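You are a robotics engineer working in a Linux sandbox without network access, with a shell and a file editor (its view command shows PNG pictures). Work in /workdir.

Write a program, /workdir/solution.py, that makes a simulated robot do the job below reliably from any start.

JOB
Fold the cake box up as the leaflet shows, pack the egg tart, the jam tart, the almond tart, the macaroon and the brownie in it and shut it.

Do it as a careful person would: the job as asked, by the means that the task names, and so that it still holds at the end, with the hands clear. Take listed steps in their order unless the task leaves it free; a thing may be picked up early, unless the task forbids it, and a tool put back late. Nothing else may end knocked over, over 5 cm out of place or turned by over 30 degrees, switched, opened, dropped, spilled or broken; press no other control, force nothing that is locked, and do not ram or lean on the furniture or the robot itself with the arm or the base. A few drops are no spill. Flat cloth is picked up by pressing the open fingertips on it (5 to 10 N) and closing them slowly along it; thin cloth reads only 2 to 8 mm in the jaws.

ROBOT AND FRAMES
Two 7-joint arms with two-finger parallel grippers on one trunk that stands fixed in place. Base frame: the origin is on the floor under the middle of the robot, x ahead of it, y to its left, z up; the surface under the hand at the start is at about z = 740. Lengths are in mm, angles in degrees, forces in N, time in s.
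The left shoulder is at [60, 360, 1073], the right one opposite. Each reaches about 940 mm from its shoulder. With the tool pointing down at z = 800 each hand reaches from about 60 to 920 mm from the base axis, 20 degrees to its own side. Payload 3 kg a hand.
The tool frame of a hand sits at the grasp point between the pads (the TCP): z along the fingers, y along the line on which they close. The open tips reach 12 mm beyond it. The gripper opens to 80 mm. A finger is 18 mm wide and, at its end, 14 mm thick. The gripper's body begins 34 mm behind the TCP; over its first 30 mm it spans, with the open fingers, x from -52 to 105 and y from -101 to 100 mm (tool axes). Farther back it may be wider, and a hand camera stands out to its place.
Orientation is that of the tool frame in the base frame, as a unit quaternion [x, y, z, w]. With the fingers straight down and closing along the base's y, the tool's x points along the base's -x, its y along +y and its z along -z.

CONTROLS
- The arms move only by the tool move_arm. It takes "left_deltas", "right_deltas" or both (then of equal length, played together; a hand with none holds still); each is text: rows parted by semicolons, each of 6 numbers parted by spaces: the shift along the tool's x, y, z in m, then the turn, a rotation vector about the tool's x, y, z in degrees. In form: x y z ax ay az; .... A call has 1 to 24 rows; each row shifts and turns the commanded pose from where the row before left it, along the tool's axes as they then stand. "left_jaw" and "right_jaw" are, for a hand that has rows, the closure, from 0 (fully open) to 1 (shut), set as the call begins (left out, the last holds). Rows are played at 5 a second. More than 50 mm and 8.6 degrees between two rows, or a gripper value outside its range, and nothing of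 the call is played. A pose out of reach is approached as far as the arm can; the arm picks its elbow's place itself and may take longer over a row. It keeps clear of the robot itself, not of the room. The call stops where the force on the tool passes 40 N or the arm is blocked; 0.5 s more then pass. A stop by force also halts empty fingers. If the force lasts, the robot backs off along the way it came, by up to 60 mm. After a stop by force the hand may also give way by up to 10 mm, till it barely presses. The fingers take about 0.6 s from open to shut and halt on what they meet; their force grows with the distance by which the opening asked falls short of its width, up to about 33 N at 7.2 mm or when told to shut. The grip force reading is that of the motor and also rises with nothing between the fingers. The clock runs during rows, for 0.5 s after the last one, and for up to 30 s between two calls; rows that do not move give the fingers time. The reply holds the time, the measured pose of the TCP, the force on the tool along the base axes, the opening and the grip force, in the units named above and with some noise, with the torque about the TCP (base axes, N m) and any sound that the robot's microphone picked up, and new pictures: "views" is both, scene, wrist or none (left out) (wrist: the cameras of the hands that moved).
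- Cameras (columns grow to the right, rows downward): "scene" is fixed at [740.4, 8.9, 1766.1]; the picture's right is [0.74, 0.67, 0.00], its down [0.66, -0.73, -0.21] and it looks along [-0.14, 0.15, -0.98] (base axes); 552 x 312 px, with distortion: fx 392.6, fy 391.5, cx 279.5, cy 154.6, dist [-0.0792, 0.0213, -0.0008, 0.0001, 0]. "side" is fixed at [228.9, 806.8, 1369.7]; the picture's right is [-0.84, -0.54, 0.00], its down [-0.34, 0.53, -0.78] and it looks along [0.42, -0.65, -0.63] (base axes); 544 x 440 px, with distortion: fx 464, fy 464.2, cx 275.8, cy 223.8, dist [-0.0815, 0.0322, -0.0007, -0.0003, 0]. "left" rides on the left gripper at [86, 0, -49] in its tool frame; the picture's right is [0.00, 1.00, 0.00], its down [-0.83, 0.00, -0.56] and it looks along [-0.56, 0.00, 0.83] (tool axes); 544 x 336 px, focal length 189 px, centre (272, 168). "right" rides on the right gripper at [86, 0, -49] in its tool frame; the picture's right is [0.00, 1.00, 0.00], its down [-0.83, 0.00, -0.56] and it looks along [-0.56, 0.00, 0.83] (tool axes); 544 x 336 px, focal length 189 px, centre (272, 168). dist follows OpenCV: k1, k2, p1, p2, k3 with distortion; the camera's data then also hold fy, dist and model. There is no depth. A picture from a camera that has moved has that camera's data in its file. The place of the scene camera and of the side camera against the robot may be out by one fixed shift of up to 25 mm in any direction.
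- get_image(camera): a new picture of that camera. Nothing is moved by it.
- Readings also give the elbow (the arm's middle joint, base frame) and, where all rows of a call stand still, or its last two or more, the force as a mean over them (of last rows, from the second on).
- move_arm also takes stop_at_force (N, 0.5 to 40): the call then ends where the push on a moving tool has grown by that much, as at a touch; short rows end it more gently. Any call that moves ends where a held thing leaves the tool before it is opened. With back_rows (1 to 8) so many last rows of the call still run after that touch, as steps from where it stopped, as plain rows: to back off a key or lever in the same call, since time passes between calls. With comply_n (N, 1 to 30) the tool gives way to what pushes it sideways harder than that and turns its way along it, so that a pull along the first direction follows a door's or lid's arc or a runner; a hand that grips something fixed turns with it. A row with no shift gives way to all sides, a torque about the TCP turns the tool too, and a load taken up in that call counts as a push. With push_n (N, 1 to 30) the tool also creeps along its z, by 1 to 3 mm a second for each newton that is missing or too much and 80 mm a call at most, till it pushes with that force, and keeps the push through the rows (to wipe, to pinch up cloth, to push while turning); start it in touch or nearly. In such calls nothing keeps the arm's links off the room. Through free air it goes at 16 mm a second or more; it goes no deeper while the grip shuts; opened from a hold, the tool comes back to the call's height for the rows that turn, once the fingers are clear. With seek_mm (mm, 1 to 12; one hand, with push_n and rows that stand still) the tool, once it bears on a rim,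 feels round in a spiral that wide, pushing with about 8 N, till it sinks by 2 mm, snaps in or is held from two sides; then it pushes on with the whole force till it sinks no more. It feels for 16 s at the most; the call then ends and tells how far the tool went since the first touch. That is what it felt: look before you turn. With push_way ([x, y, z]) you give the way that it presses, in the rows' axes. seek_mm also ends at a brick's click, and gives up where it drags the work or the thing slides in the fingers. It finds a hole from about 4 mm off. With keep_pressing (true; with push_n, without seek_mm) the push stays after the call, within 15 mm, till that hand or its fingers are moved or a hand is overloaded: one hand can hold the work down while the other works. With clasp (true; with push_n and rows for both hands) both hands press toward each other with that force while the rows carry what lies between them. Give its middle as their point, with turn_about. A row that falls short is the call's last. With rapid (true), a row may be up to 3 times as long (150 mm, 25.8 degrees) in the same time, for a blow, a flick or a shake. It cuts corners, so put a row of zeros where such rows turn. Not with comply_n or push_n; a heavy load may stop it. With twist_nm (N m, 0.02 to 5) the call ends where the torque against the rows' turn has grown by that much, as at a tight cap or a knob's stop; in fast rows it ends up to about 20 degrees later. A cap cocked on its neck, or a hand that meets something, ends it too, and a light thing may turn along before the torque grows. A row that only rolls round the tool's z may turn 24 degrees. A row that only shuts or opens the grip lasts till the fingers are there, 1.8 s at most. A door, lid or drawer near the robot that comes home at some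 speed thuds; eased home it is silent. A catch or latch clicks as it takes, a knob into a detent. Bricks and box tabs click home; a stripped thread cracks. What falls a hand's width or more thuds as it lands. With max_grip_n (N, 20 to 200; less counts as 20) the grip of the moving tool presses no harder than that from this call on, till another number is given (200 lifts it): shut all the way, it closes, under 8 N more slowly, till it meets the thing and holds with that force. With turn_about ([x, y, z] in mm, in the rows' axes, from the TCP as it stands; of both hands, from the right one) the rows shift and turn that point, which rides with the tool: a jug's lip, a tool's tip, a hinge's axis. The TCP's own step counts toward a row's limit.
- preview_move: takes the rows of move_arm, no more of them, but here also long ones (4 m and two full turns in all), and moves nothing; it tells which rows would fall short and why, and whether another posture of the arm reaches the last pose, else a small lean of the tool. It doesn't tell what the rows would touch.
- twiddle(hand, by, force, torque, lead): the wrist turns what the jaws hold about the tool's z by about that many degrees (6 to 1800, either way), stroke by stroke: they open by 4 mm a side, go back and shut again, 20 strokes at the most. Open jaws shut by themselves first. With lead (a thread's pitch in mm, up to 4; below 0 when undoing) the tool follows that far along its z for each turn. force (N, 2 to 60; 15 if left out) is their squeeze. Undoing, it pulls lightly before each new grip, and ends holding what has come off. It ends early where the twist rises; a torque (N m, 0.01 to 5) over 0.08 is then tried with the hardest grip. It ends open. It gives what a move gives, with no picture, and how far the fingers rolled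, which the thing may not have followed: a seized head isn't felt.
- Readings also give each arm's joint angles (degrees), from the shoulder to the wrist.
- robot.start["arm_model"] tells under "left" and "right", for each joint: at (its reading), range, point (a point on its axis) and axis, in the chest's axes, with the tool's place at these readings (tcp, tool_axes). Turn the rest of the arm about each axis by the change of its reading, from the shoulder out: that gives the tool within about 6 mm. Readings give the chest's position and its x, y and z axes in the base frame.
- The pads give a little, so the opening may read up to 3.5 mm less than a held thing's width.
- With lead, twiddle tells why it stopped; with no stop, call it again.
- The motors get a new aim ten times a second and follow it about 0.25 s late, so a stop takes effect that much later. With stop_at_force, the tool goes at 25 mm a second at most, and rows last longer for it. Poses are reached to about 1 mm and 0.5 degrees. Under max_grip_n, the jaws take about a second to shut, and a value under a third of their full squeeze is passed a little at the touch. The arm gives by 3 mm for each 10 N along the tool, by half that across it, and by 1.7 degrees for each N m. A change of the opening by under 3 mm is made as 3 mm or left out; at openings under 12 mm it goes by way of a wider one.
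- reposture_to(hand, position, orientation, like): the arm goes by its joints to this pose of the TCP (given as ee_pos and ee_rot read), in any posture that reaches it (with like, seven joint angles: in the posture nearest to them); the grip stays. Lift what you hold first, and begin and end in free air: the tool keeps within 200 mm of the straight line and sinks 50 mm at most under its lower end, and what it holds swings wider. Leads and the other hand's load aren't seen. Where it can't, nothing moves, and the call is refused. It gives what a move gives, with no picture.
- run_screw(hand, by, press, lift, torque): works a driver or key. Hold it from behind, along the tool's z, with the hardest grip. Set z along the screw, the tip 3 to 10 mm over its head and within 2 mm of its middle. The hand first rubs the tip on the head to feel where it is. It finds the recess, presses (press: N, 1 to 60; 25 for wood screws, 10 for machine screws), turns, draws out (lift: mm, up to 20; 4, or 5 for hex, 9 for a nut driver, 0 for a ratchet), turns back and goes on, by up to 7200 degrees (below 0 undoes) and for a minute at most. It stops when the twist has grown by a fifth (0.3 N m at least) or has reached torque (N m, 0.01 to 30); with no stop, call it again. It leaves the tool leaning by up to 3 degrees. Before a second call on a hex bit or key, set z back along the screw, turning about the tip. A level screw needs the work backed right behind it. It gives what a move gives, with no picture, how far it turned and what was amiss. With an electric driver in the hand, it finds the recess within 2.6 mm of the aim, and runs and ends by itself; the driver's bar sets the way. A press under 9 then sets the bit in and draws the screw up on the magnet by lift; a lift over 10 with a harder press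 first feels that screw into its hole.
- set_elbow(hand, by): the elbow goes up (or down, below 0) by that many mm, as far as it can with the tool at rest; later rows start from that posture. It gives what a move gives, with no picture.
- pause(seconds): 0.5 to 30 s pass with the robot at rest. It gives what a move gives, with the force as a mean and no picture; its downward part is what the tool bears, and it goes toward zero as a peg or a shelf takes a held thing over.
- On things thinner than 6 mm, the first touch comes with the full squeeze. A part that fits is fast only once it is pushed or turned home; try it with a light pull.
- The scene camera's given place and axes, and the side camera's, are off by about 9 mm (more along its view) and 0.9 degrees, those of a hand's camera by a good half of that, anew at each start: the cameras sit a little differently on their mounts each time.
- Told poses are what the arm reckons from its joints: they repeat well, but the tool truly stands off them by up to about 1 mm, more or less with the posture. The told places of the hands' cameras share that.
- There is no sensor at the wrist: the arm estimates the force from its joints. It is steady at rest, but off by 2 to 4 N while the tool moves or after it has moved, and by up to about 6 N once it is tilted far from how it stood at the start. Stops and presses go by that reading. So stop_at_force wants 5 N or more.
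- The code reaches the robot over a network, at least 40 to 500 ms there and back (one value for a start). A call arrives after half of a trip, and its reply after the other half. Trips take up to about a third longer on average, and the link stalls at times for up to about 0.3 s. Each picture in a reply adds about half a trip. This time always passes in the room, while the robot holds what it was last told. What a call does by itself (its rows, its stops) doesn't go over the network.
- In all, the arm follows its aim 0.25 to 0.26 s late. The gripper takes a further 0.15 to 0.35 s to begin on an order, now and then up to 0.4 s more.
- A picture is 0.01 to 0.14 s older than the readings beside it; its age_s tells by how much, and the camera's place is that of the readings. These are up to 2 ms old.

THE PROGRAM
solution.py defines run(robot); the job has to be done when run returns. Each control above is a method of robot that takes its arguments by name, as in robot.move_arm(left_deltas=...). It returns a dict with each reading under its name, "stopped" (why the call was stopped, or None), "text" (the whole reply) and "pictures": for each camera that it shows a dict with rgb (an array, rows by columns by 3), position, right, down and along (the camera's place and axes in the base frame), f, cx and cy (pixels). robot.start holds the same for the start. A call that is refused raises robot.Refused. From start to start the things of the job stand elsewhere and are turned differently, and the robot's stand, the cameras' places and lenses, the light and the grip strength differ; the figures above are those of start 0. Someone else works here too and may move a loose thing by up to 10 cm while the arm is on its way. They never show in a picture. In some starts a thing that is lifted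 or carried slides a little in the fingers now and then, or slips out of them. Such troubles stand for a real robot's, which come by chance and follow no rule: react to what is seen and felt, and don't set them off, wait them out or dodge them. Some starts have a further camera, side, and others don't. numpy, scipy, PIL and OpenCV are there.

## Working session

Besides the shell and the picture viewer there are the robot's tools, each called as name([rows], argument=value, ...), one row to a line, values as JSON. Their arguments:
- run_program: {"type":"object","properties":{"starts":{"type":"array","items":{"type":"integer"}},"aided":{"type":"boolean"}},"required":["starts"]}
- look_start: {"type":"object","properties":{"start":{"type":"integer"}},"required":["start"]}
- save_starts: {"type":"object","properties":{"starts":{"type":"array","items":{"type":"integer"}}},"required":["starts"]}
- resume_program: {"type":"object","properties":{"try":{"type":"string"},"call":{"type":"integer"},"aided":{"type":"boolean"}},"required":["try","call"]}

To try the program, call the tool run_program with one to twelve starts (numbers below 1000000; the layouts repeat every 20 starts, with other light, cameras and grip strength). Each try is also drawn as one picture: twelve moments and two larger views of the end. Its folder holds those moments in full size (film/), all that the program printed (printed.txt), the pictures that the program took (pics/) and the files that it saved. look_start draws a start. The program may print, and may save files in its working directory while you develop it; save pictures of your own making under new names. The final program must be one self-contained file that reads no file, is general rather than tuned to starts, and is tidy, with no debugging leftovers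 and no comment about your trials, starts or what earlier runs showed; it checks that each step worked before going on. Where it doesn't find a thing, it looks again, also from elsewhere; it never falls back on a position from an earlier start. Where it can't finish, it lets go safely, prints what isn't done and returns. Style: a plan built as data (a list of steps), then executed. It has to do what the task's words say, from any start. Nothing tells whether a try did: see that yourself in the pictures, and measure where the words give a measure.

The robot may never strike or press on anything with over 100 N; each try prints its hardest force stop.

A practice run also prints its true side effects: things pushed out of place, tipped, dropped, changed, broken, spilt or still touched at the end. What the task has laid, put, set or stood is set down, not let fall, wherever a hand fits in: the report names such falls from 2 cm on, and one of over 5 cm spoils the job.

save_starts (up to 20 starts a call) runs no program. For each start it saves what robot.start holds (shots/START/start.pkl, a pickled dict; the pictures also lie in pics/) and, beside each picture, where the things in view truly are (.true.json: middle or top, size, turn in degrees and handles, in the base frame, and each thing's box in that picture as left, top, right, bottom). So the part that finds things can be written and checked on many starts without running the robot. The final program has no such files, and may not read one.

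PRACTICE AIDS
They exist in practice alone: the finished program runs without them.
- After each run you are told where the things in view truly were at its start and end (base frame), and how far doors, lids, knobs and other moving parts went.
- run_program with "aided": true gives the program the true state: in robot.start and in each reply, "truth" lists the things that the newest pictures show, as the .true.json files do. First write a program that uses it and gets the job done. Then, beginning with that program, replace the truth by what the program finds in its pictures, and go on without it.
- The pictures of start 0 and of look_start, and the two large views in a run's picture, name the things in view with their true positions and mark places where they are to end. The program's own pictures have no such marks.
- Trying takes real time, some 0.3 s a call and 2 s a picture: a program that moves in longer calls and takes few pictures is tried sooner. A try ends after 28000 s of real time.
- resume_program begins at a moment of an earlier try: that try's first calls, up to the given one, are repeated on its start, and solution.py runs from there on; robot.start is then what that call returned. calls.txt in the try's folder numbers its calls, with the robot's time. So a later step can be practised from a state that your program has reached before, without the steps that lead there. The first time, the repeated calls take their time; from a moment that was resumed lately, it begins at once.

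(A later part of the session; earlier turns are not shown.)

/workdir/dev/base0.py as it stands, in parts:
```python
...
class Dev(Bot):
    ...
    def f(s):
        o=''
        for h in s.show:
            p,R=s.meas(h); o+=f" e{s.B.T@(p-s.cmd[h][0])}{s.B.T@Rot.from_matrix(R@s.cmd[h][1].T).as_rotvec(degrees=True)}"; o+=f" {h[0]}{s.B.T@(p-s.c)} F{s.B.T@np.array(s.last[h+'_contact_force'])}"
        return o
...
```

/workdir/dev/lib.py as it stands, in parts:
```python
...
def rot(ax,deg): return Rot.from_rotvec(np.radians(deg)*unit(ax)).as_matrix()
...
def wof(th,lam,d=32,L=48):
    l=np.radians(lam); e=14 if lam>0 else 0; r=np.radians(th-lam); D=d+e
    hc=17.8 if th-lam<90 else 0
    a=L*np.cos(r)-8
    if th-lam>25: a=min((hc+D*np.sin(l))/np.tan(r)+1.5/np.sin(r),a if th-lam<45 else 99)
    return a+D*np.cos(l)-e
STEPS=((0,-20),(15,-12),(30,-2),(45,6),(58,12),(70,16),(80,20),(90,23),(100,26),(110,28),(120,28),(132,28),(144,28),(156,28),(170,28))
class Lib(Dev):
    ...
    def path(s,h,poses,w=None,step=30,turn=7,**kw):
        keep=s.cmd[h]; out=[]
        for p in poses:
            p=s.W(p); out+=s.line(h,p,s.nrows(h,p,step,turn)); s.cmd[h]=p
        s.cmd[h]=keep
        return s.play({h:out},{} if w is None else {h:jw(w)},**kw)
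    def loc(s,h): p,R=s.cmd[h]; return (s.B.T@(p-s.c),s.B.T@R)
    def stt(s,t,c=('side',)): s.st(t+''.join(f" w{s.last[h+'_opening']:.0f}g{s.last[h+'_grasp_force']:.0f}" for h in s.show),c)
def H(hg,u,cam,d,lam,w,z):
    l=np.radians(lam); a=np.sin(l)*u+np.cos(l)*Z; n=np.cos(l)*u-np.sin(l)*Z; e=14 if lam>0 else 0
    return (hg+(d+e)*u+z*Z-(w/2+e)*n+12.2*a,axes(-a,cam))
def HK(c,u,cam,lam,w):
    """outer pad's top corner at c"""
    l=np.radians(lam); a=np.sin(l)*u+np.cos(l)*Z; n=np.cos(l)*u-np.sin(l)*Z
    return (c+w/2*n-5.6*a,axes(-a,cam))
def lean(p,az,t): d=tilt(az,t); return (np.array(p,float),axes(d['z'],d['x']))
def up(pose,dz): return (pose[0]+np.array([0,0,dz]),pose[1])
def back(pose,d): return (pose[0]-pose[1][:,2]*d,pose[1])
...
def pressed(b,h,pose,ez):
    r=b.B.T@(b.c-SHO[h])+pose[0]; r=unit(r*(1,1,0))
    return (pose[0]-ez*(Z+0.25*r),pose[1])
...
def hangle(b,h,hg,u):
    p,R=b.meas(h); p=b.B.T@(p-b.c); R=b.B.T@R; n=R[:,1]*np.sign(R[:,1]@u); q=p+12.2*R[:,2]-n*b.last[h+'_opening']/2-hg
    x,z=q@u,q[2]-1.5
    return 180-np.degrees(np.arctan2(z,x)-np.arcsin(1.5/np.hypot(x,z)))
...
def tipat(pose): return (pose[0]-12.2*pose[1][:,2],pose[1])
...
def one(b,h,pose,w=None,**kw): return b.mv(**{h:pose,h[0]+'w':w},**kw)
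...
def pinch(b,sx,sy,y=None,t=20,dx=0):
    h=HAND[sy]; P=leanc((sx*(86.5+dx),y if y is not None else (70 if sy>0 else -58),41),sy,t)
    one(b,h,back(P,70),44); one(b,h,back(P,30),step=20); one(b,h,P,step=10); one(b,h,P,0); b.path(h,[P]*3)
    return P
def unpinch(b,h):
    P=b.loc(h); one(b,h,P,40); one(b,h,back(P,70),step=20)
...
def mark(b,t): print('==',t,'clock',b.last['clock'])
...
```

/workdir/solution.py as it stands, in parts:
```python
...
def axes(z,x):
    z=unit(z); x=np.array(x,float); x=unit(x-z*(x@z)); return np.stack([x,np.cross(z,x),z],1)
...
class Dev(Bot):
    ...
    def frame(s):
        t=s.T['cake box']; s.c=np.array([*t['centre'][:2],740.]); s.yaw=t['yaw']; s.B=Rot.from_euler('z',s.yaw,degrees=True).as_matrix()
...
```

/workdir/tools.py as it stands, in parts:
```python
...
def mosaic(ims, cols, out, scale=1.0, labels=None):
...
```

```bash
cd /workdir; ls runs/032_start10 runs/032_start10/film runs/032_start10/pics | head -80; ls tmp | head -80; cat mk; cat tools.py; cat mock.py; cat kin.py
```

```text
runs/032_start10:
calls.txt
film
film.png
pics
printed.txt
solution.py

runs/032_start10/film:
00_0s.png
01_23s.png
02_46s.png
03_71s.png
04_94s.png
05_120s.png
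06_143s.png
07_179s.png
08_225s.png
09_279s.png
10_349s.png
11_410s.png

runs/032_start10/pics:
096_side.json
096_side.png
097_side.json
097_side.png
108_side.json
108_side.png
122_side.json
122_side.png
129_side.json
129_side.png
143_side.json
143_side.png
150_side.json
150_side.png
167_side.json
167_side.png
184_side.json
184_side.png
203_side.json
203_side.png
225_side.json
225_side.png
240_side.json
240_side.png
243_side.json
243_side.png
244_right.json
244_right.png
246_side.json
246_side.png
247_right.json
247_right.png
249_side.json
249_side.png
250_right.json
250_right.png
252_side.json
252_side.png
253_right.json
253_right.png
255_side.json
255_side.png
256_right.json
256_right.png
260_side.json
260_side.png
261_right.json
261_right.png
267_side.json
267_side.png
274_side.json
274_side.png
275_right.json
275_right.png
277_side.json
277_side.png
279_side.json
a.png
b.png
c.png
edge.py
g.py
k.py
k2.py
#!/bin/bash
cd /workdir; cat dev/base0.py dev/lib.py dev/$1.py > solution.py; python3 mock.py ${2:-590} ${3:-90} 2>&1 | tail -${4:-12}
import numpy as np, cv2, pickle, json, glob, sys
def mosaic(ims, cols, out, scale=1.0, labels=None):
    ims=[cv2.resize(i,None,fx=scale,fy=scale,interpolation=cv2.INTER_CUBIC if scale>1 else cv2.INTER_AREA) for i in ims]
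    h=max(i.shape[0] for i in ims); w=max(i.shape[1] for i in ims)
    rows=(len(ims)+cols-1)//cols
    M=np.zeros((rows*h,cols*w,3),np.uint8)
    for k,i in enumerate(ims):
        r,c=divmod(k,cols); M[r*h:r*h+i.shape[0],c*w:c*w+i.shape[1]]=i
        if labels: cv2.putText(M,str(labels[k]),(c*w+4,r*h+16),0,0.55,(0,255,0),2)
    cv2.imwrite(out,M)
def load(s): return pickle.load(open(f'/workdir/shots/{s}/start.pkl','rb'))
def truth(s):
    T={}
    for f in glob.glob(f'/workdir/shots/{s}/pics/*.true.json'):
        for t in json.load(open(f))['things']: T[t['name']]=t
    return T
def ray(p,u,v):
    K=np.array([[p['f'],0,p['cx']],[0,p.get('fy',p['f']),p['cy']],[0,0,1.]])
    d=np.array(p.get('dist',np.zeros(5)),float)
    n=cv2.undistortPoints(np.array([[[u,v]]],float),K,d)[0,0]
    r=np.array(p['right'])*n[0]+np.array(p['down'])*n[1]+np.array(p['along'])
    return np.array(p['position'],float),r/np.linalg.norm(r)
def onz(p,u,v,z):
    o,r=ray(p,u,v); return o+r*(z-o[2])/r[2]
def tri(rays):
    A=sum(np.eye(3)-np.outer(r,r) for o,r in rays); b=sum((np.eye(3)-np.outer(r,r))@o for o,r in rays)
    return np.linalg.solve(A,b)
def proj(p,X):
    X=np.atleast_2d(X)-np.array(p['position'])
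    z=X@np.array(p['along']); x=X@np.array(p['right'])/z; y=X@np.array(p['down'])/z
    if 'dist' in p:
        k1,k2,p1,p2,k3=p['dist']; r2=x*x+y*y; s=1+k1*r2+k2*r2**2+k3*r2**3
        x,y=x*s+2*p1*x*y+p2*(r2+2*x*x), y*s+p1*(r2+2*y*y)+2*p2*x*y
    return np.stack([x*p['f']+p['cx'],y*p.get('fy',p['f'])+p['cy']],-1)
def pic(path):
    p=json.load(open(path.replace('.png','.json'))); p['bgr']=cv2.imread(path); p['rgb']=p['bgr'][:,:,::-1]; return p
def rect(p,c,yaw,xr,yr,z,sc):
    xs=np.arange(xr[0],xr[1],1/sc); ys=np.arange(yr[1],yr[0],-1/sc)
    X,Y=np.meshgrid(xs,ys); a=np.radians(yaw)
    W=np.stack([c[0]+X*np.cos(a)-Y*np.sin(a),c[1]+X*np.sin(a)+Y*np.cos(a),X*0+z],-1).reshape(-1,3)
    uv=proj(p,W).reshape(*X.shape,2).astype(np.float32)
    return cv2.remap(np.ascontiguousarray(p['rgb'][:,:,::-1]),uv[...,0],uv[...,1],cv2.INTER_CUBIC)
def ticks(im,xr,yr,sc,step=20):
    for x in range(int(np.ceil(xr[0]/step))*step,int(xr[1]),step):
        u=int((x-xr[0])*sc); cv2.line(im,(u,0),(u,12),(255,0,0),1); cv2.putText(im,str(x),(u-12,24),0,0.4,(255,0,0),1)
    for y in range(int(np.ceil(yr[0]/step))*step,int(yr[1]),step):
        v=int((yr[1]-y)*sc); cv2.line(im,(0,v),(12,v),(255,0,0),1); cv2.putText(im,str(y),(14,v+4),0,0.4,(255,0,0),1)
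    return im
"""dry run: python3 mock.py x y [yaw]  - integrates rows, checks reach and arm-arm clearance"""
import sys,runpy,numpy as np,io,contextlib
from scipy.spatial.transform import Rotation as Rot
import kin
from tools import load
class M:
    class Refused(Exception): pass
    def __init__(s,x,y,yaw):
        s.q={h:np.array(kin.AM[h]['at'],float) for h in('left','right')}; s.T={h:kin.frames(h,s.q[h])[-1] for h in s.q}; s.op={'left':80,'right':80}
        s.truth=[dict(name='cake box',centre=[x,y,741],yaw=yaw,tilt=0)]+[dict(name='cake box '+n,now=0,centre=[0,0,0]) for n in 'left side,right side,left front ear,right front ear,left back ear,right back ear,front wall,wall top,inner wall,back wall,lid,left lid wing,right lid wing,lid flap'.split(',')]
        s.truth+=[dict(name=n,centre=[x+a,y-b,761],yaw=-90) for n,a,b in(('egg tart',-45,250),('jam tart',-45,334),('almond tart',40,250),('macaroon',40,334),('brownie',125,290))]
        s.n=0; s.start=s.rep(); s.log=[]
    def rep(s):
        d=dict(stopped=None,text='',clock=0,truth=s.truth,pictures={})
        for h in s.q:
            d.update({h+'_ee_pos':s.T[h][:3,3].copy(),h+'_ee_rot':Rot.from_matrix(s.T[h][:3,:3]).as_quat(),h+'_contact_force':np.zeros(3),h+'_torque':np.zeros(3),h+'_opening':s.op[h],h+'_grasp_force':0,h+'_joint angles':s.q[h].round()})
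        return d
    def get_image(s,**k): return s.rep()
    def pause(s,**k): return s.rep()
    def move_arm(s,**k):
        s.n+=1; rows={h:np.array([[float(v) for v in r.split()] for r in k[h+'_deltas'].split(';')]) for h in s.q if h+'_deltas' in k}
        for h in rows:
            if h+'_jaw' in k: s.op[h]=80*(1-k[h+'_jaw'])
        n=len(next(iter(rows.values()))); worst=(999,); err=0
        for i in range(n):
            for h,r in rows.items():
                assert np.linalg.norm(r[i,:3])<=.05 and np.linalg.norm(r[i,3:])<=8.6,r[i]
                D=np.eye(4); D[:3,3]=r[i,:3]*1000; D[:3,:3]=Rot.from_rotvec(r[i,3:],degrees=True).as_matrix(); s.T[h]=s.T[h]@D
                s.q[h],e,a=kin.ik(h,s.q[h],s.T[h][:3,3],s.T[h][:3,:3]); err=max(err,e,a)
            if i%4==3 or i==n-1:
                C={h:kin.cloud(h,s.q[h],s.op[h]) for h in s.q}; worst=min(worst,kin.clearance(C['left'],C['right']))
        lim=min(min((s.q[h]-kin.LO).min(),(kin.HI-s.q[h]).min()) for h in rows); fl=min(kin.floor(C[h]) for h in rows)
        if worst[0]<25 or err>1.5 or lim<4 or fl[0]<6: print('MOCK call',s.n,list(rows),'clear',worst,'err',round(err),'lim',round(lim),'floor',fl,[s.q[h].round() for h in rows],file=sys.stderr)
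        return s.rep()
a=[float(v) for v in sys.argv[1:]]+[0]
m=M(*a[:3])
with contextlib.redirect_stdout(io.StringIO()): runpy.run_path('solution.py')['run'](m)
print('mock ok',m.n,'calls')
import numpy as np
from scipy.spatial.transform import Rotation as Rot
from scipy.spatial import cKDTree
from tools import load
AM=load(0)['arm_model']
DH=[(0,333,0),(0,0,-90),(0,316,90),(82.5,0,90),(-82.5,384,-90),(0,0,90),(88,0,90)]
def toq(h,r):
    r=np.array(r,float); s=-1 if h=='left' else 1
    return np.radians([s*r[0],r[1],s*r[2],-r[3],s*r[4],180-r[5],s*r[6]+45])
def frames(h,r):
    T=np.eye(4); T[:3,3]=[60,360 if h=='left' else -360,740]; out=[]
    for (a,d,al),q in zip(DH,toq(h,r)):
        ca,sa,c,s=np.cos(np.radians(al)),np.sin(np.radians(al)),np.cos(q),np.sin(q)
        T=T@np.array([[c,-s,0,a],[s*ca,c*ca,-sa,-d*sa],[s*sa,c*sa,ca,d*ca],[0,0,0,1]]); out.append(T)
    c,s=np.cos(np.radians(135)),np.sin(np.radians(135))
    out.append(T@np.array([[c,-s,0,0],[s,c,0,0],[0,0,1,207],[0,0,0,1]])); return out
LO,HI=np.array(AM['left']['range']).T
def ik(h,r,p,R,it=12):
    r=np.array(r,float); s=-1 if h=='left' else 1; sg=np.array([s,1,s,-1,s,-1,s])
    for _ in range(it):
        F=frames(h,r); T=F[-1]
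        e=np.r_[(p-T[:3,3])/300,Rot.from_matrix(R@T[:3,:3].T).as_rotvec()]
        if np.abs(e).max()<3e-4: break
        J=np.array([np.r_[np.cross(f[:3,2],T[:3,3]-f[:3,3])/300,f[:3,2]]*g for f,g in zip(F,sg)]).T
        free=np.ones(7)
        for _ in range(3):
            Jf=J*free; d=np.degrees(Jf.T@np.linalg.solve(Jf@Jf.T+1e-3*np.eye(6),e))
            bad=((r+d<LO)|(r+d>HI))&(free>0)
            if not bad.any(): break
            free[bad]=0
        r=np.clip(r+d*min(1,10/max(np.abs(d).max(),1e-9)),LO,HI)
    T=frames(h,r)[-1]
    return r,np.linalg.norm(p-T[:3,3]),np.degrees(Rot.from_matrix(R@T[:3,:3].T).magnitude())
def boxpts(lo,hi,st=9):
    g=[np.linspace(a,b,max(2,int(np.ceil((b-a)/st))+1)) for a,b in zip(lo,hi)]
    P=np.stack(np.meshgrid(*g),-1).reshape(-1,3); m=((P==np.array(lo,float))|(P==np.array(hi,float))).any(1); return P[m]
def cyl(a,b,r0,r1=None,st=12,cap=True):
    a,b=np.array(a,float),np.array(b,float); r1=r1 or r0; L=np.linalg.norm(b-a); z=(b-a)/L
    x=np.cross(z,[.3,.5,.81]); x/=np.linalg.norm(x); y=np.cross(z,x); P=[]
    def ring(c,r): t=np.linspace(0,2*np.pi,max(4,int(6.28*r/st)),endpoint=False); P.append(c+r*(np.outer(np.cos(t),x)+np.outer(np.sin(t),y)))
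    for u in np.linspace(0,1,int(L/st)+2): ring(a+(b-a)*u,r0+(r1-r0)*u)
    for c,r in ((a,r0),(b,r1)):
        for q in np.arange(1,r,st): ring(c,q)
    return np.vstack(P)
PARTS={'l2':(1,cyl((0,0,-60),(0,0,130),60)),'l3':(2,np.vstack([cyl((0,0,-316),(0,0,-60),60),cyl((82,-55,0),(82,110,0),58)])),
 'l4':(3,np.vstack([cyl((0,0,-55),(0,0,110),58),cyl((-82,30,0),(-82,124,0),56)])),
 'l5':(4,np.vstack([cyl((0,0,-264),(0,0,-200),56),cyl((0,10,-200),(0,85,-60),52,38),cyl((0,40,0),(0,125,0),50)])),
 'l6':(5,np.vstack([cyl((0,0,-44),(0,0,56),48),cyl((88,-51,0),(88,82,0),45),cyl((0,10,0),(88,20,0),48)])),
 'l7':(7,np.vstack([cyl((0,0,-155),(0,0,-100),45),boxpts((-30,0,-148),(30,88,-105))])),
 'hand':(7,np.vstack([boxpts((-21,-102,-60),(21,102,-34)),boxpts((-32,-102,-100),(32,102,-60))])),
 'cam':(7,np.vstack([boxpts((68,-16,-66),(105,16,-32)),cyl((30,0,-100),(86,0,-49),9)]))}
def cloud(h,r,op=0):
    F=frames(h,r); C={n:P@F[k][:3,:3].T+F[k][:3,3] for n,(k,P) in PARTS.items()}
    f=np.vstack([boxpts((-9,op/2,-6),(9,op/2+14,12.2),5),boxpts((-10.5,op/2+4,-34),(10.5,op/2+26,-18),7)]); f=np.vstack([f,f*[1,-1,1]])
    C['fing']=f@F[7][:3,:3].T+F[7][:3,3]; return C
def clearance(A,B):
    na=sum([[n]*len(p) for n,p in A.items()],[]); nb=sum([[n]*len(p) for n,p in B.items()],[])
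    d,j=cKDTree(np.vstack(list(B.values()))).query(np.vstack(list(A.values())),distance_upper_bound=120); i=d.argmin()
    return (round(d[i]),na[i],nb[j[i]]) if np.isfinite(d[i]) else (120,'','')
def floor(A):
    n=min((k for k in A if k!='fing'),key=lambda k:A[k][:,2].min()); return round(A[n][:,2].min()-740),n
def reach(h,p,R,r=None,n=15):
    from scipy.spatial.transform import Slerp
    r=np.array(AM[h]['at'] if r is None else r,float); T=frames(h,r)[-1]; sl=Slerp([0,1],Rot.from_matrix([T[:3,:3],R]))
    for k in range(1,n+1): r,e,a=ik(h,r,T[:3,3]+(np.array(p)-T[:3,3])*k/n,sl(k/n).as_matrix())
    return r,e,a
if __name__=='__main__':
    np.set_printoptions(precision=1,suppress=True)
    for h in AM: T=frames(h,AM[h]['at'])[-1]; print(T[:3,3],np.array(AM[h]['tcp'])+[0,0,1073],T[:3,:3].T.round(2).tolist())
    print(reach('left',[639.8,59.7,900],np.diag([-1.,1,-1])),[21.5, 29.7, 6.5, 103.2, -4.5, 47.5, 30.3])
    print(frames('left',[-34.3, 31.9, 39.3, 115.4, -152.2, 32.7, -38.9])[-1][:3,3],[741.5, 320.3, 926.0])
    print(frames('right',[18.6, 68.2, 12.5, 59.4, 27.0, 59.7, 69.3])[-1][:3,3])
```

```bash
cd /workdir; ls runs/032_start10/pics | tail -12; python3 -c "
from tools import *
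import glob
fs=sorted(glob.glob('runs/032_start10/pics/*.png'))[-4:]
print(fs)
mosaic([cv2.imread(f) for f in fs],2,'tmp/a.png',1.4)
"; ls tmp; ls start0 start0/pics
```

```text
293_side.json
293_side.png
295_side.json
295_side.png
297_side.json
297_side.png
298_right.json
298_right.png
302_side.json
302_side.png
303_scene.json
303_scene.png
['runs/032_start10/pics/297_side.png', 'runs/032_start10/pics/298_right.png', 'runs/032_start10/pics/302_side.png', 'runs/032_start10/pics/303_scene.png']
a.png
b.png
c.png
edge.py
g.py
k.py
k2.py
start0:
pics

start0/pics:
000_left.json
000_left.png
000_right.json
000_right.png
000_scene.json
000_scene.png
000_side.json
000_side.png
```

View /workdir/tmp/a.png

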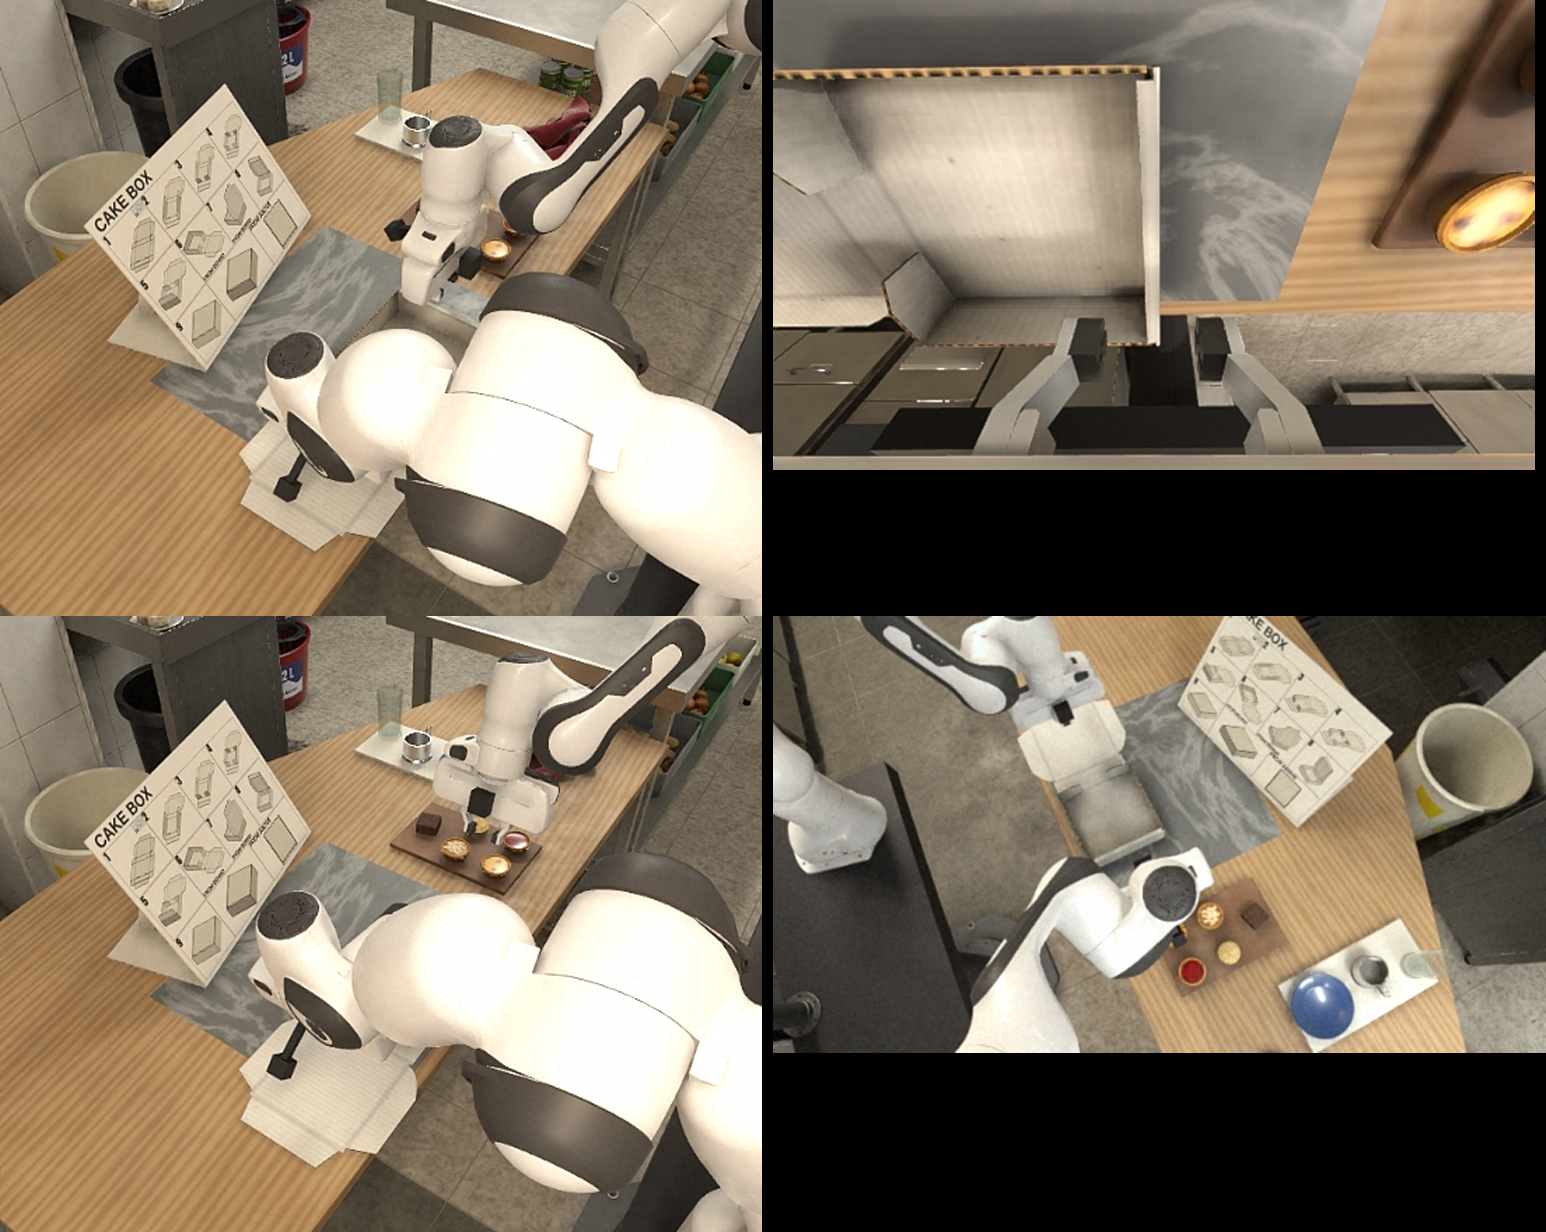

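```bash
cd /workdir
cat >> dev/lib.py <<'E'
BH=np.array([0,91.7,1.5])
def rampb(r,ph,t,x):
    a=np.radians(ph); e=np.array([0,np.cos(a),np.sin(a)]); n=np.array([0,-np.sin(a),np.cos(a)]); P=lean((0,0,0),90,t)
    return tipat((BH+(x,0,0)+r*e-(1.5+9*abs(n@P[1][:,0]))*n,P[1]))
def backwall(b):
    P=pinch(b,-1,-1,y=40,dx=3); one(b,'right',up(P,42),step=8); b.stt('lifted',('side','right'))
    xf=-40; R0=tipat(lean((xf,343,9),90,50))
    one(b,'left',up(back(R0,50),110),0); one(b,'left',back(R0,50),step=25); b.stt('pre',('left',)); one(b,'left',R0,step=8)
    one(b,'right',up(P,0),step=5); one(b,'right',up(P,-6),step=2); b.stt('down')
    for a0,a1 in((4,15),(15,30),(30,60),(60,85),(85,95)):
        b.path('left',[rampb(242,a,50,xf) for a in np.linspace(a0,a1,int((a1-a0)/3))]); b.stt(f'bw{a1}')
    b.path('left',[rampb(242,a,50,xf) for a in np.linspace(95,15,16)]); p=b.loc('left'); one(b,'left',(p[0]+(0,50,0),p[1])); b.stt('rest'); unpinch(b,'right')
def fork(th,d,L):
    """lean and opening with the outer finger on a flap at th"""
    if th<=110:
        lam=np.interp(th,*np.array(STEPS[:10],float).T); return lam,wof(th,lam,d,L)
    l0,w0=fork(110,d,L); r0=np.hypot(d+14-(w0+14)*np.cos(np.radians(l0)),1.5+(w0+14)*np.sin(np.radians(l0))); r=np.interp(th,(110,150),(r0,.7*L)); a=np.radians(th)
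    v=np.array([d+14+r*np.cos(a)-1.5*np.sin(a),r*np.sin(a)-1.5*np.cos(a)-1.5]); return np.degrees(np.arctan2(v[1],v[0])),np.hypot(*v)-14
def fpose(b,hg,u,cam,d,lam,w,ez):
    l=np.radians(lam); arm=(w/2+(14 if lam>0 else 0))*np.cos(l)-12.2*np.sin(l)
    return pressed(b,'left',H(hg,u,cam,d,lam+0.0032*ez*arm,w,3),ez)
def fold2(b,hg,u,cam,d,L,th0,top,w,log=(60,90,130,150,160,170)):
    log=list(log); lam0=fork(th0,d,L)[0]
    for th in np.r_[np.arange(th0,top,1.),top]:
        lam,w1=fork(th,d,L)
        if w-w1>=3.3 or abs(lam-lam0)>3 or th==top:
            if w-w1>=3.1: w=w1
            one(b,'left',fpose(b,hg,u,cam,d,lam,w,10),w,step=8,turn=4); lam0=lam
            if log and th>=log[0] or th==top: log=log[1:]; b.stt(f'{th} est{hangle(b,"left",hg,u):.0f}')
    return w
def unfold(b,hg,u,cam,d,L,top):
    lam,w=fork(top,d,L); one(b,'left',fpose(b,hg,u,cam,d,lam,w,4),step=3)
    for th in (150,135,120,105,90,75):
        lam,w=fork(th,d,L); one(b,'left',fpose(b,hg,u,cam,d,lam,w,4),w,step=12,turn=8)
def hook_air(b,hg,u,cam,top,rest,follow=0,L=40,d=47):
    def at(al,out):
        P=H(hg,u,cam,d-out,-22,80,3); c=hg+(d-out)*u+3*Z; c1=BH+rot(X,al)@(c-BH); R=rot(X,al*follow)
        return (c1+R@(P[0]-c),R@P[1])
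    s=(hg+d*u-BH)[1]; a1=np.degrees(np.arcsin(35/s))*(1 if not follow else 0.6)
    one(b,'left',up(at(rest+12,15),60),80); one(b,'left',at(rest+12,15),step=25)
    b.path('left',[at(a,15) for a in np.linspace(rest+12,a1,10)]); b.stt('lowered',('side','left'))
    one(b,'left',at(a1,0),step=5); b.stt('hooked',('side','left'))
    e=hg-L*u
    one(b,'left',HK(e+8.5*u+23*Z,u,cam,-10,80),step=3,turn=3); b.stt('-10')
    w=76.5; one(b,'left',H(hg,u,cam,d+2,-3,w,6),w,step=2,turn=2); b.stt('-3')
    d+=2; lam,w=fork(34,d,L); w=min(w,73.2); one(b,'left',fpose(b,hg,u,cam,d,lam,w,8),w,step=2,turn=2); b.stt('34')
    fold2(b,hg,u,cam,d,L,35,top,w); unfold(b,hg,u,cam,d,L,top); b.stt('unfolded')
    P=b.loc('left'); c=hg+d*u
    b.path('left',[(P[0]+BH+rot(X,a)@(c-BH)-c,P[1]) for a in np.linspace(0,rest+5,8)]); one(b,'left',up(b.loc('left'),70)); b.stt('up',('side','left'))
def pinchfront(b,x=0):
    P=(np.array([x,-88.2,38.]),axes(-Z,X)); one(b,'right',up(P,70),40); one(b,'right',P,step=15); one(b,'right',P,0); b.path('right',[P]*3); one(b,'right',up(P,-5),step=2); return P
E
cat > dev/e21.py <<'E'
def run(robot):
    b=Lib(robot); b.show=('left',)
    backwall(b); b.frame(); mark(b,'bw'); one(b,'left',up(b.loc('left'),150))
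    pinchfront(b); b.stt('held'); rest=b.T['cake box back wall']['now'] or 35; mark(b,'held')
    hook_air(b,np.array([-82.1,240,0]),X,-Y,172,rest); mark(b,'LW')
E
./mk e21 606 109; python3 - <<'E'
import runpy
m=runpy.run_path('/workdir/solution.py')
for th in (0,15,30,34,45,60,75,90,100,110,111,120,130,140,150,160,170,175): print(th,[round(float(v),1) for v in m['fork'](th,49,40)])
E
```

```text
MOCK call 27 ['left'] clear (116, 'cam', 'hand') err 0 lim 1 floor (161, 'hand') [array([-23.,  -1.,  26., 158., -25.,   2., 118.])]
MOCK call 29 ['left'] clear (108, 'cam', 'hand') err 0 lim 4 floor (28, 'hand') [array([ 19.,  28., -21., 153., -23., -23., 115.])]
MOCK call 30 ['left'] clear (120, '', '') err 0 lim 3 floor (28, 'hand') [array([ 17.,  29., -19., 150., -24., -22., 116.])]
MOCK call 31 ['left'] clear (120, '', '') err 0 lim 2 floor (40, 'hand') [array([ -6.,  26.,   2., 144., -32.,  -0., 117.])]
MOCK call 44 ['left'] clear (120, '', '') err 0 lim 18 floor (4, 'hand') [array([-19.,  39.,  20., 114., -14.,  59., 101.])]
MOCK call 45 ['left'] clear (120, '', '') err 0 lim 18 floor (-1, 'hand') [array([-18.,  41.,  20., 110., -14.,  63., 101.])]
MOCK call 46 ['left'] clear (120, '', '') err 0 lim 18 floor (-2, 'hand') [array([-18.,  41.,  20., 110., -14.,  63., 101.])]
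MOCK call 47 ['left'] clear (120, '', '') err 0 lim 18 floor (-1, 'hand') [array([-18.,  40.,  20., 111., -14.,  62., 101.])]
MOCK call 48 ['left'] clear (120, '', '') err 0 lim 18 floor (0, 'hand') [array([-18.,  40.,  20., 112., -15.,  60., 101.])]
MOCK call 49 ['left'] clear (120, '', '') err 0 lim 18 floor (3, 'hand') [array([-19.,  39.,  20., 114., -15.,  56., 101.])]
MOCK call 59 ['left'] clear (120, '', '') err 0 lim 18 floor (5, 'hand') [array([-19.,  40.,  20., 110., -14.,  63., 101.])]
mock ok 64 calls
0 [-20.0, 75.6]
15 [-12.0, 66.2]
30 [-2.0, 74.9]
34 [0.1, 74.2]
45 [6.0, 71.7]
60 [12.7, 78.6]
75 [18.0, 71.9]
90 [23.0, 63.6]
100 [26.0, 57.2]
110 [28.0, 49.8]
111 [30.0, 43.9]
120 [29.6, 39.1]
130 [27.9, 34.1]
140 [24.7, 29.8]
150 [20.0, 26.4]
160 [14.7, 23.4]
170 [7.8, 21.5]
175 [4.0, 21.1]
```

```bash
cd /workdir; python3 - <<'E'
s=open('dev/lib.py').read()
i=s.index('def fork(th'); j=s.index('def fpose')
s=s[:i]+'''LEANS={40:((0,-20),(15,-12),(30,-2),(45,2),(60,7),(75,13),(90,19),(105,23),(115,24),(130,24),(150,20),(160,14.7),(170,7.8),(178,1.8)),
       48:((0,-20),(15,-12),(30,-2),(45,6),(58,12),(70,16),(80,20),(90,23),(100,26),(110,28),(135,28),(150,25),(160,18))}
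def fork(th,d,L):
    """lean and opening with the outer finger on a flap at th"""
    lam=np.interp(th,*np.array(LEANS[L],float).T); l=np.radians(lam); r=np.radians(th-lam); e=14*(lam>0); D=d+e
    rho=min(L,(17.8*(th-lam<90)+D*np.sin(l)+1.5*np.cos(l)+1.5*np.cos(r))/np.sin(r))
    return lam,D*np.cos(l)-1.5*np.sin(l)+rho*np.cos(r)+1.5*np.sin(r)-e
'''+s[j:]
open('dev/lib.py','w').write(s)
E
./mk e21 606 109;python3 - <<'E'
import runpy
m=runpy.run_path('/workdir/solution.py')
for th in (0,15,30,34,40,45,60,75,90,100,110,114,120,130,140,150,160,170,175): print(th,[round(float(v),1) for v in m['fork'](th,49,40)],[round(float(v),1) for v in m['fork'](th,39,48)])
E
```

```text
MOCK call 27 ['left'] clear (116, 'cam', 'hand') err 0 lim 1 floor (161, 'hand') [array([-23.,  -1.,  26., 158., -25.,   2., 118.])]
MOCK call 29 ['left'] clear (108, 'cam', 'hand') err 0 lim 4 floor (28, 'hand') [array([ 19.,  28., -21., 153., -23., -23., 115.])]
MOCK call 30 ['left'] clear (120, '', '') err 0 lim 3 floor (28, 'hand') [array([ 17.,  29., -19., 150., -24., -22., 116.])]
MOCK call 31 ['left'] clear (120, '', '') err 0 lim 2 floor (40, 'hand') [array([ -6.,  26.,   2., 144., -32.,  -0., 117.])]
mock ok 62 calls
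0 [-20.0, 57.7] [-20.0, 57.7]
15 [-12.0, 69.4] [-12.0, 63.7]
30 [-2.0, 80.0] [-2.0, 70.6]
34 [-0.9, 78.1] [0.1, 70.6]
40 [0.7, 75.8] [3.3, 71.4]
45 [2.0, 74.2] [6.0, 71.6]
60 [7.0, 70.5] [12.7, 67.9]
75 [13.0, 66.5] [18.0, 60.9]
90 [19.0, 59.5] [23.0, 52.8]
100 [21.7, 53.6] [26.0, 46.7]
110 [23.5, 47.1] [28.0, 39.8]
114 [23.9, 44.4] [28.0, 36.7]
120 [24.0, 41.6] [28.0, 32.7]
130 [24.0, 36.8] [28.0, 28.1]
140 [22.0, 32.3] [27.0, 23.4]
150 [20.0, 27.4] [25.0, 18.6]
160 [14.7, 24.0] [18.0, 15.6]
170 [7.8, 21.9] [18.0, 5.7]
175 [4.0, 20.9] [18.0, -2.2]
```

```bash
cd /workdir; python3 - <<'E'
s=open('dev/lib.py').read()
i=s.index("    w=76.5; one(b,'left',H(hg,u,cam,d+2"); j=s.index("unfold(b,hg,u,cam,d,L,top); b.stt('unfolded')")
s=s[:i]+'''    d+=3; one(b,'left',fpose(b,hg,u,cam,d,-2,80,8),step=2,turn=2); b.stt('30')
    fold2(b,hg,u,cam,d,L,33,top,80); '''+s[j:]
open('dev/lib.py','w').write(s)
E
./mk e21 606 109
```

```text
MOCK call 27 ['left'] clear (116, 'cam', 'hand') err 0 lim 1 floor (161, 'hand') [array([-23.,  -1.,  26., 158., -25.,   2., 118.])]
MOCK call 29 ['left'] clear (108, 'cam', 'hand') err 0 lim 4 floor (28, 'hand') [array([ 19.,  28., -21., 153., -23., -23., 115.])]
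MOCK call 30 ['left'] clear (120, '', '') err 0 lim 3 floor (28, 'hand') [array([ 17.,  29., -19., 150., -24., -22., 116.])]
MOCK call 31 ['left'] clear (120, '', '') err 0 lim 2 floor (40, 'hand') [array([ -6.,  26.,   2., 144., -32.,  -0., 117.])]
mock ok 63 calls
```

resume_program(try="032_start10", call=261, aided=true)

```text
start 10: the program ran to its end; ended at 536 s after 91 calls; force stops 0; side effects: tart box front is still touched; tart box inner is still touched; picture: runs/033_start10/film.png
truly, at the start (base frame, mm): cake box middle [660.0, 58.0, 741.0], turned 0.0 degrees; egg tart middle [615.0, -188.0, 761.0], turned -90.0 degrees; cake box inside top [660.0, 60.0, 743.0], turned 0.0 degrees; jam tart middle [615.0, -272.0, 761.0], turned -86.0 degrees; almond tart middle [700.0, -188.0, 761.0], turned -82.0 degrees; macaroon middle [700.0, -272.0, 762.0], turned -78.0 degrees; brownie middle [785.0, -230.0, 761.0], turned -74.0 degrees; brown pastry board middle [700.0, -230.0, 745.0], turned -90.0 degrees; cake box back wall middle [661.0, 174.0, 741.0], turned to -0.0 degrees (shut 90.0, open 0.0); cake box left back ear middle [551.0, 175.0, 741.0], turned to 0.0 degrees (shut 90.0, open 0.0); cake box lid middle [662.0, 285.0, 741.0], turned to 0.0 degrees (shut 90.0, open 0.0); cake box right back ear middle [772.0, 173.0, 741.0], turned to 0.0 degrees (shut 90.0, open 0.0); cake box left lid wing middle [561.0, 289.0, 741.0], turned to 0.0 degrees (shut 90.0, open 0.0); red napkin middle [668.0, -627.0, 768.0], its own corners [[647.0, -597.0, 741.0], [666.0, -751.0, 741.0], [764.0, -563.0, 767.0], [682.0, -478.0, 749.0]], 21% lying open; cake box left side middle [550.0, 59.0, 741.0], turned to 0.0 degrees (shut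 90.0, open 0.0); cake box right lid wing middle [763.0, 287.0, 741.0], turned to 0.0 degrees (shut 90.0, open 0.0)
truly, at the end (base frame, mm): cake box middle [607.0, 110.0, 741.0], turned 0.0 degrees; egg tart middle [615.0, -188.0, 761.0], turned -90.0 degrees; cake box inside top [607.0, 111.0, 743.0], turned 0.0 degrees; jam tart middle [615.0, -272.0, 761.0], turned -86.0 degrees; almond tart middle [700.0, -188.0, 761.0], turned -82.0 degrees; macaroon middle [700.0, -272.0, 762.0], turned -78.0 degrees; brownie middle [785.0, -230.0, 761.0], turned -74.0 degrees; cake box inner wall middle [606.0, 25.0, 767.0], turned to 99.2 degrees (shut 90.0, open 0.0); cake box wall top middle [606.0, 21.0, 790.0], turned to 81.3 degrees (shut 90.0, open 0.0); cake box front wall middle [606.0, 18.0, 766.0], turned to 89.6 degrees (shut 90.0, open 0.0); cake box right front ear middle [664.0, 21.0, 766.0], turned to 89.6 degrees (shut 90.0, open 0.0); cake box left lid wing middle [530.0, 338.0, 768.0], turned to 100.9 degrees (shut 90.0, open 0.0); cake box right side middle [694.0, 109.0, 766.0], turned to 88.8 degrees (shut 90.0, open 0.0); cake box left side middle [520.0, 110.0, 766.0], turned to 89.9 degrees (shut 90.0, open 0.0); cake box lid middle [608.0, 336.0, 750.0], turned to 3.5 degrees (shut 90.0, open 0.0); cake box lid flap middle [609.0, 441.0, 758.0], turned to 0.7 degrees (shut 90.0, open 0.0)
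truly, parts that move: cake box back wall turns from 90 (shut) to 0 (open) degrees: -0 at the start, -1.8 to 28.5 on the way, 1.1 at the end; cake box left back ear turns from 90 (shut) to 0 (open) degrees: 0 at the start, -23.2 to 165.4 on the way, 85.3 at the end; cake box lid turns from 90 (shut) to 0 (open) degrees: 0 at the start, -0.8 to 63.3 on the way, 3.5 at the end; cake box right back ear turns from 90 (shut) to 0 (open) degrees: 0 at the start, -13.3 to 158.9 on the way, 81.5 at the end; cake box left lid wing turns from 90 (shut) to 0 (open) degrees: 0 at the start, 0 to 172 on the way, 100.9 at the end; cake box left side turns from 90 (shut) to 0 (open) degrees: 0 at the start, 0 to 144.8 on the way, 89.9 at the end; cake box right lid wing turns from 90 (shut) to 0 (open) degrees: 0 at the start, 0 to 0.1 on the way, 0.1 at the end; cake box right side turns from 90 (shut) to 0 (open) degrees: 76.6 at the start, 76.2 to 141.3 on the way, 88.8 at the end
.0, 108.0, 742.0] 0.0 0 LS=90 LB=85 BW=6 RB=82 WT=81 FW=90 RS=89 LID=18 |  e[-0.2  0.5  0.9][ 0.2 -0.1  0.1] l[-40.2  87.1 251.9] F[ 2.6 -0.5 -1.5]
rest w0g34 | [605.0, 109.0, 742.0] 0.0 0 LS=90 LB=85 FL=1 BW=5 IW=98 RB=82 WT=81 FW=90 LID=17 |  e[-0.3  1.   1. ][ 0.1 -0.2  0.1] l[-40.3 388.3  63.6] F[2.4 0.3 0.5]
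== bw clock 458.9
held w0g34 | [605.0, 110.0, 741.0] 0.0 0 WT=81 IW=99 FW=90 RS=89 LS=90 FL=1 LB=85 RB=82 BW=6 |  e[-1.   1.2  1.1][ 0.1 -0.2  0.2] l[-40.  388.5 213.7] F[ 1.  -1.5 -1. ]
== held clock 470.4
lowered w80g0 | [606.0, 110.0, 741.0] 0.0 0 WT=81 IW=99 FW=90 LID=14 RS=89 LS=90 FL=1 LB=85 |  e[ 0.8  1.1 -0.2][-0.2 -0.1 -0. ] l[-91.  236.6  34.1] F[ 0.7 -1.6  1.3]
hooked w80g0 | [606.0, 110.0, 741.0] 0.0 0 WT=81 IW=99 FW=90 LID=14 FL=1 RS=89 LS=90 BW=3 |  e[-0.1  1.1  0.5][-0.2 -0.  -0. ] l[-76.9 236.6  34.8] F[-1.4 -1.4  0.8]
-10 w80g0 | [606.0, 111.0, 742.0] 0.0 0 WT=81 IW=99 FW=90 LW=13 LID=5 FL=1 RS=89 LS=90 BW=3 |  e[-0.1  0.5  1.1][ 0.3 -0.7  0. ] l[-73.3 240.5  25.5] F[-1.7 -0.8  0. ]
30 w79g0 | [606.0, 110.0, 741.0] 0.0 0 IW=99 WT=81 FW=90 LW=30 FL=1 RS=89 LS=90 |  e[1.9 1.4 7. ][-0.1 -0.9  0.2] l[-72.4 241.4  13.5] F[-0.6  0.3 16.9]
64.0 est30 w73g0 | [606.0, 110.0, 741.0] 0.0 0 IW=99 WT=81 FW=90 LW=56 FL=1 RS=89 LS=90 |  e[1.6 1.3 6.1][ 0.  -2.5  0.2] l[-66.6 241.4  20. ] F[-3.8  1.1 13.1]
92.0 est82 w58g0 | [606.0, 110.0, 741.0] 0.0 0 IW=99 WT=81 FW=90 LW=90 FL=1 RS=89 LS=90 |  e[1.8 1.4 6.8][ 0.1 -1.8  0.2] l[-55.3 241.5  26.7] F[-2.9  3.3 15.5]
130.0 est131 w38g0 | [606.0, 110.0, 742.0] 0.0 0 IW=99 WT=81 FW=90 LW=127 FL=1 RS=89 LS=90 |  e[1.1 1.5 7.8][-0.1 -1.   0.2] l[-44.1 241.6  25.6] F[-5.6  0.9 19.5]
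153.0 est155 w27g0 | [606.0, 110.0, 742.0] 0.0 0 IW=99 WT=81 FW=90 LW=153 FL=1 RS=89 LS=90 |  e[1.4 1.2 8.3][ 0.2 -0.6  0.3] l[-41.2 241.3  21.8] F[-3.5  2.3 17.1]
164.0 est168 w23g0 | [606.0, 110.0, 742.0] 0.0 0 IW=99 WT=81 FW=90 LW=166 FL=1 RS=89 LS=90 |  e[1.9 1.3 7.8][-0.1 -0.8  0.3] l[-41.3 241.4  18.4] F[-4.1  4.1 17.6]
172.0 est174 w22g0 | [606.0, 110.0, 742.0] 0.0 0 IW=99 WT=81 FW=90 LW=172 FL=1 RS=89 LS=90 |  e[2.4 1.4 8.6][ 0.1 -0.4  0.3] l[-42.4 241.5  16.9] F[-0.9  1.8 17.6]
unfolded w68g0 | [607.0, 110.0, 741.0] -1.0 0 IW=99 WT=81 FW=90 LW=101 FL=1 RS=89 LS=90 |  e[1.2 0.8 3.1][ 0.  -0.7  0.2] l[-61.5 240.8  25.2] F[1.5 1.6 4.9]
up w68g0 | [607.0, 110.0, 741.0] 0.0 0 IW=99 WT=81 FW=90 LW=101 RS=89 LS=90 LID=4 FL=1 LB=85 |  e[-0.4  1.4  0.5][-0.1 -0.1  0.3] l[-63.1 239.2 119.6] F[-1.4  0.6 -1.3]
== LW clock 535.1
```

```bash
cd /workdir; head -14 runs/033_start10/printed.txt | cut -c1-200; python3 -c "
from tools import *
import glob
fs=sorted(glob.glob('runs/033_start10/pics/*.png')); print([f[-12:] for f in fs])
fs=[f for f in fs if 'side' not in f]+[f for f in fs if 'side' in f][6:8]
mosaic([cv2.imread(f) for f in fs],3,'tmp/a.png',1.0)
"
```

```text
lifted w0g34 | [603.0, 108.0, 782.0] 0.0 0 LS=90 LB=85 LID=-1 BW=-2 LF=90 RB=81 |  e[0.5 0.2 0.2][0. 0. 0.] l[ -3.6 216.6 108.4] F[ 0.3 -0.5 -0.6]
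pre w0g34 | [604.0, 108.0, 782.0] 0.0 0 LS=90 LB=85 BW=-2 IW=98 WT=81 RB=81 FW=90 LID=-1 |  e[-0.6  0.1  0.1][-0.  -0.1  0.1] l[-40.6 390.7  49.1] F[ 2.9 -0.6 -0.6]
down w0g34 | [604.0, 109.0, 741.0] 0.0 0 LS=90 LB=85 BW=3 LID=3 IW=98 RB=81 WT=81 |  e[0.3 1.2 0.7][ 0.1 -0.2  0.2] l[-39.7 353.5  17.5] F[ 0.4  0.2 -1.1]
bw15 w0g34 | [605.0, 107.0, 741.0] 0.0 0 FL=1 LS=90 LB=85 BW=8 LID=11 IW=98 RB=81 WT=81 |  e[0.3 3.5 1.8][ 0.2 -0.2  0.2] l[-39.7 340.8  64.4] F[1.8 4.2 0.8]
bw30 w0g34 | [605.0, 107.0, 742.0] 0.0 0 FL=2 LS=90 LB=85 BW=18 LID=15 IW=98 RB=81 WT=81 |  e[-0.5  0.5  0.3][ 0.2 -0.2  0.2] l[-40.5 316.3 121.7] F[ 2.   0.5 -1.2]
bw60 w0g34 | [605.0, 108.0, 742.0] 0.0 0 LS=90 FL=2 LB=85 BW=28 LID=38 RB=82 WT=81 FW=90 |  e[0.1 1.1 0.5][ 0.2 -0.2  0.2] l[-39.9 231.8 214.4] F[ 1.4  0.3 -2.1]
bw85 w0g35 | [605.0, 108.0, 742.0] 0.0 0 LS=90 FL=2 LB=85 BW=28 LID=63 RB=82 WT=81 FW=90 |  e[-0.2  0.6  0.8][ 0.2 -0.1  0.1] l[-40.2 130.6 250.5] F[ 2.5 -0.7 -1.3]
bw95 w0g34 | [605.0, 108.0, 742.0] 0.0 0 LS=90 LB=85 BW=6 RB=82 WT=81 FW=90 RS=89 LID=18 |  e[-0.2  0.5  0.9][ 0.2 -0.1  0.1] l[-40.2  87.1 251.9] F[ 2.6 -0.5 -1.5]
rest w0g34 | [605.0, 109.0, 742.0] 0.0 0 LS=90 LB=85 FL=1 BW=5 IW=98 RB=82 WT=81 FW=90 LID=17 |  e[-0.3  1.   1. ][ 0.1 -0.2  0.1] l[-40.3 388.3  63.6] F[2.4 0.3 0.5]
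== bw clock 458.9
held w0g34 | [605.0, 110.0, 741.0] 0.0 0 WT=81 IW=99 FW=90 RS=89 LS=90 FL=1 LB=85 RB=82 BW=6 |  e[-1.   1.2  1.1][ 0.1 -0.2  0.2] l[-40.  388.5 213.7] F[ 1.  -1.5 -1. ]
== held clock 470.4
lowered w80g0 | [606.0, 110.0, 741.0] 0.0 0 WT=81 IW=99 FW=90 LID=14 RS=89 LS=90 FL=1 LB=85 |  e[ 0.8  1.1 -0.2][-0.2 -0.1 -0. ] l[-91.  236.6  34.1] F[ 0.7 -1.6  1.3]
hooked w80g0 | [606.0, 110.0, 741.0] 0.0 0 WT=81 IW=99 FW=90 LID=14 FL=1 RS=89 LS=90 BW=3 |  e[-0.1  1.1  0.5][-0.2 -0.  -0. ] l[-76.9 236.6  34.8] F[-1.4 -1.4  0.8]
['05_scene.png', '306_side.png', '313_side.png', '14_right.png', '318_left.png', '323_side.png', '325_side.png', '327_side.png', '329_side.png', '331_side.png', '333_side.png', '336_side.png', '346_side.png', '350_side.png', '351_left.png', '353_side.png', '354_left.png', '357_side.png', '359_side.png', '364_side.png', '370_side.png', '378_side.png', '382_side.png', '385_side.png', '388_side.png', '396_side.png', '399_side.png', '400_left.png']
```

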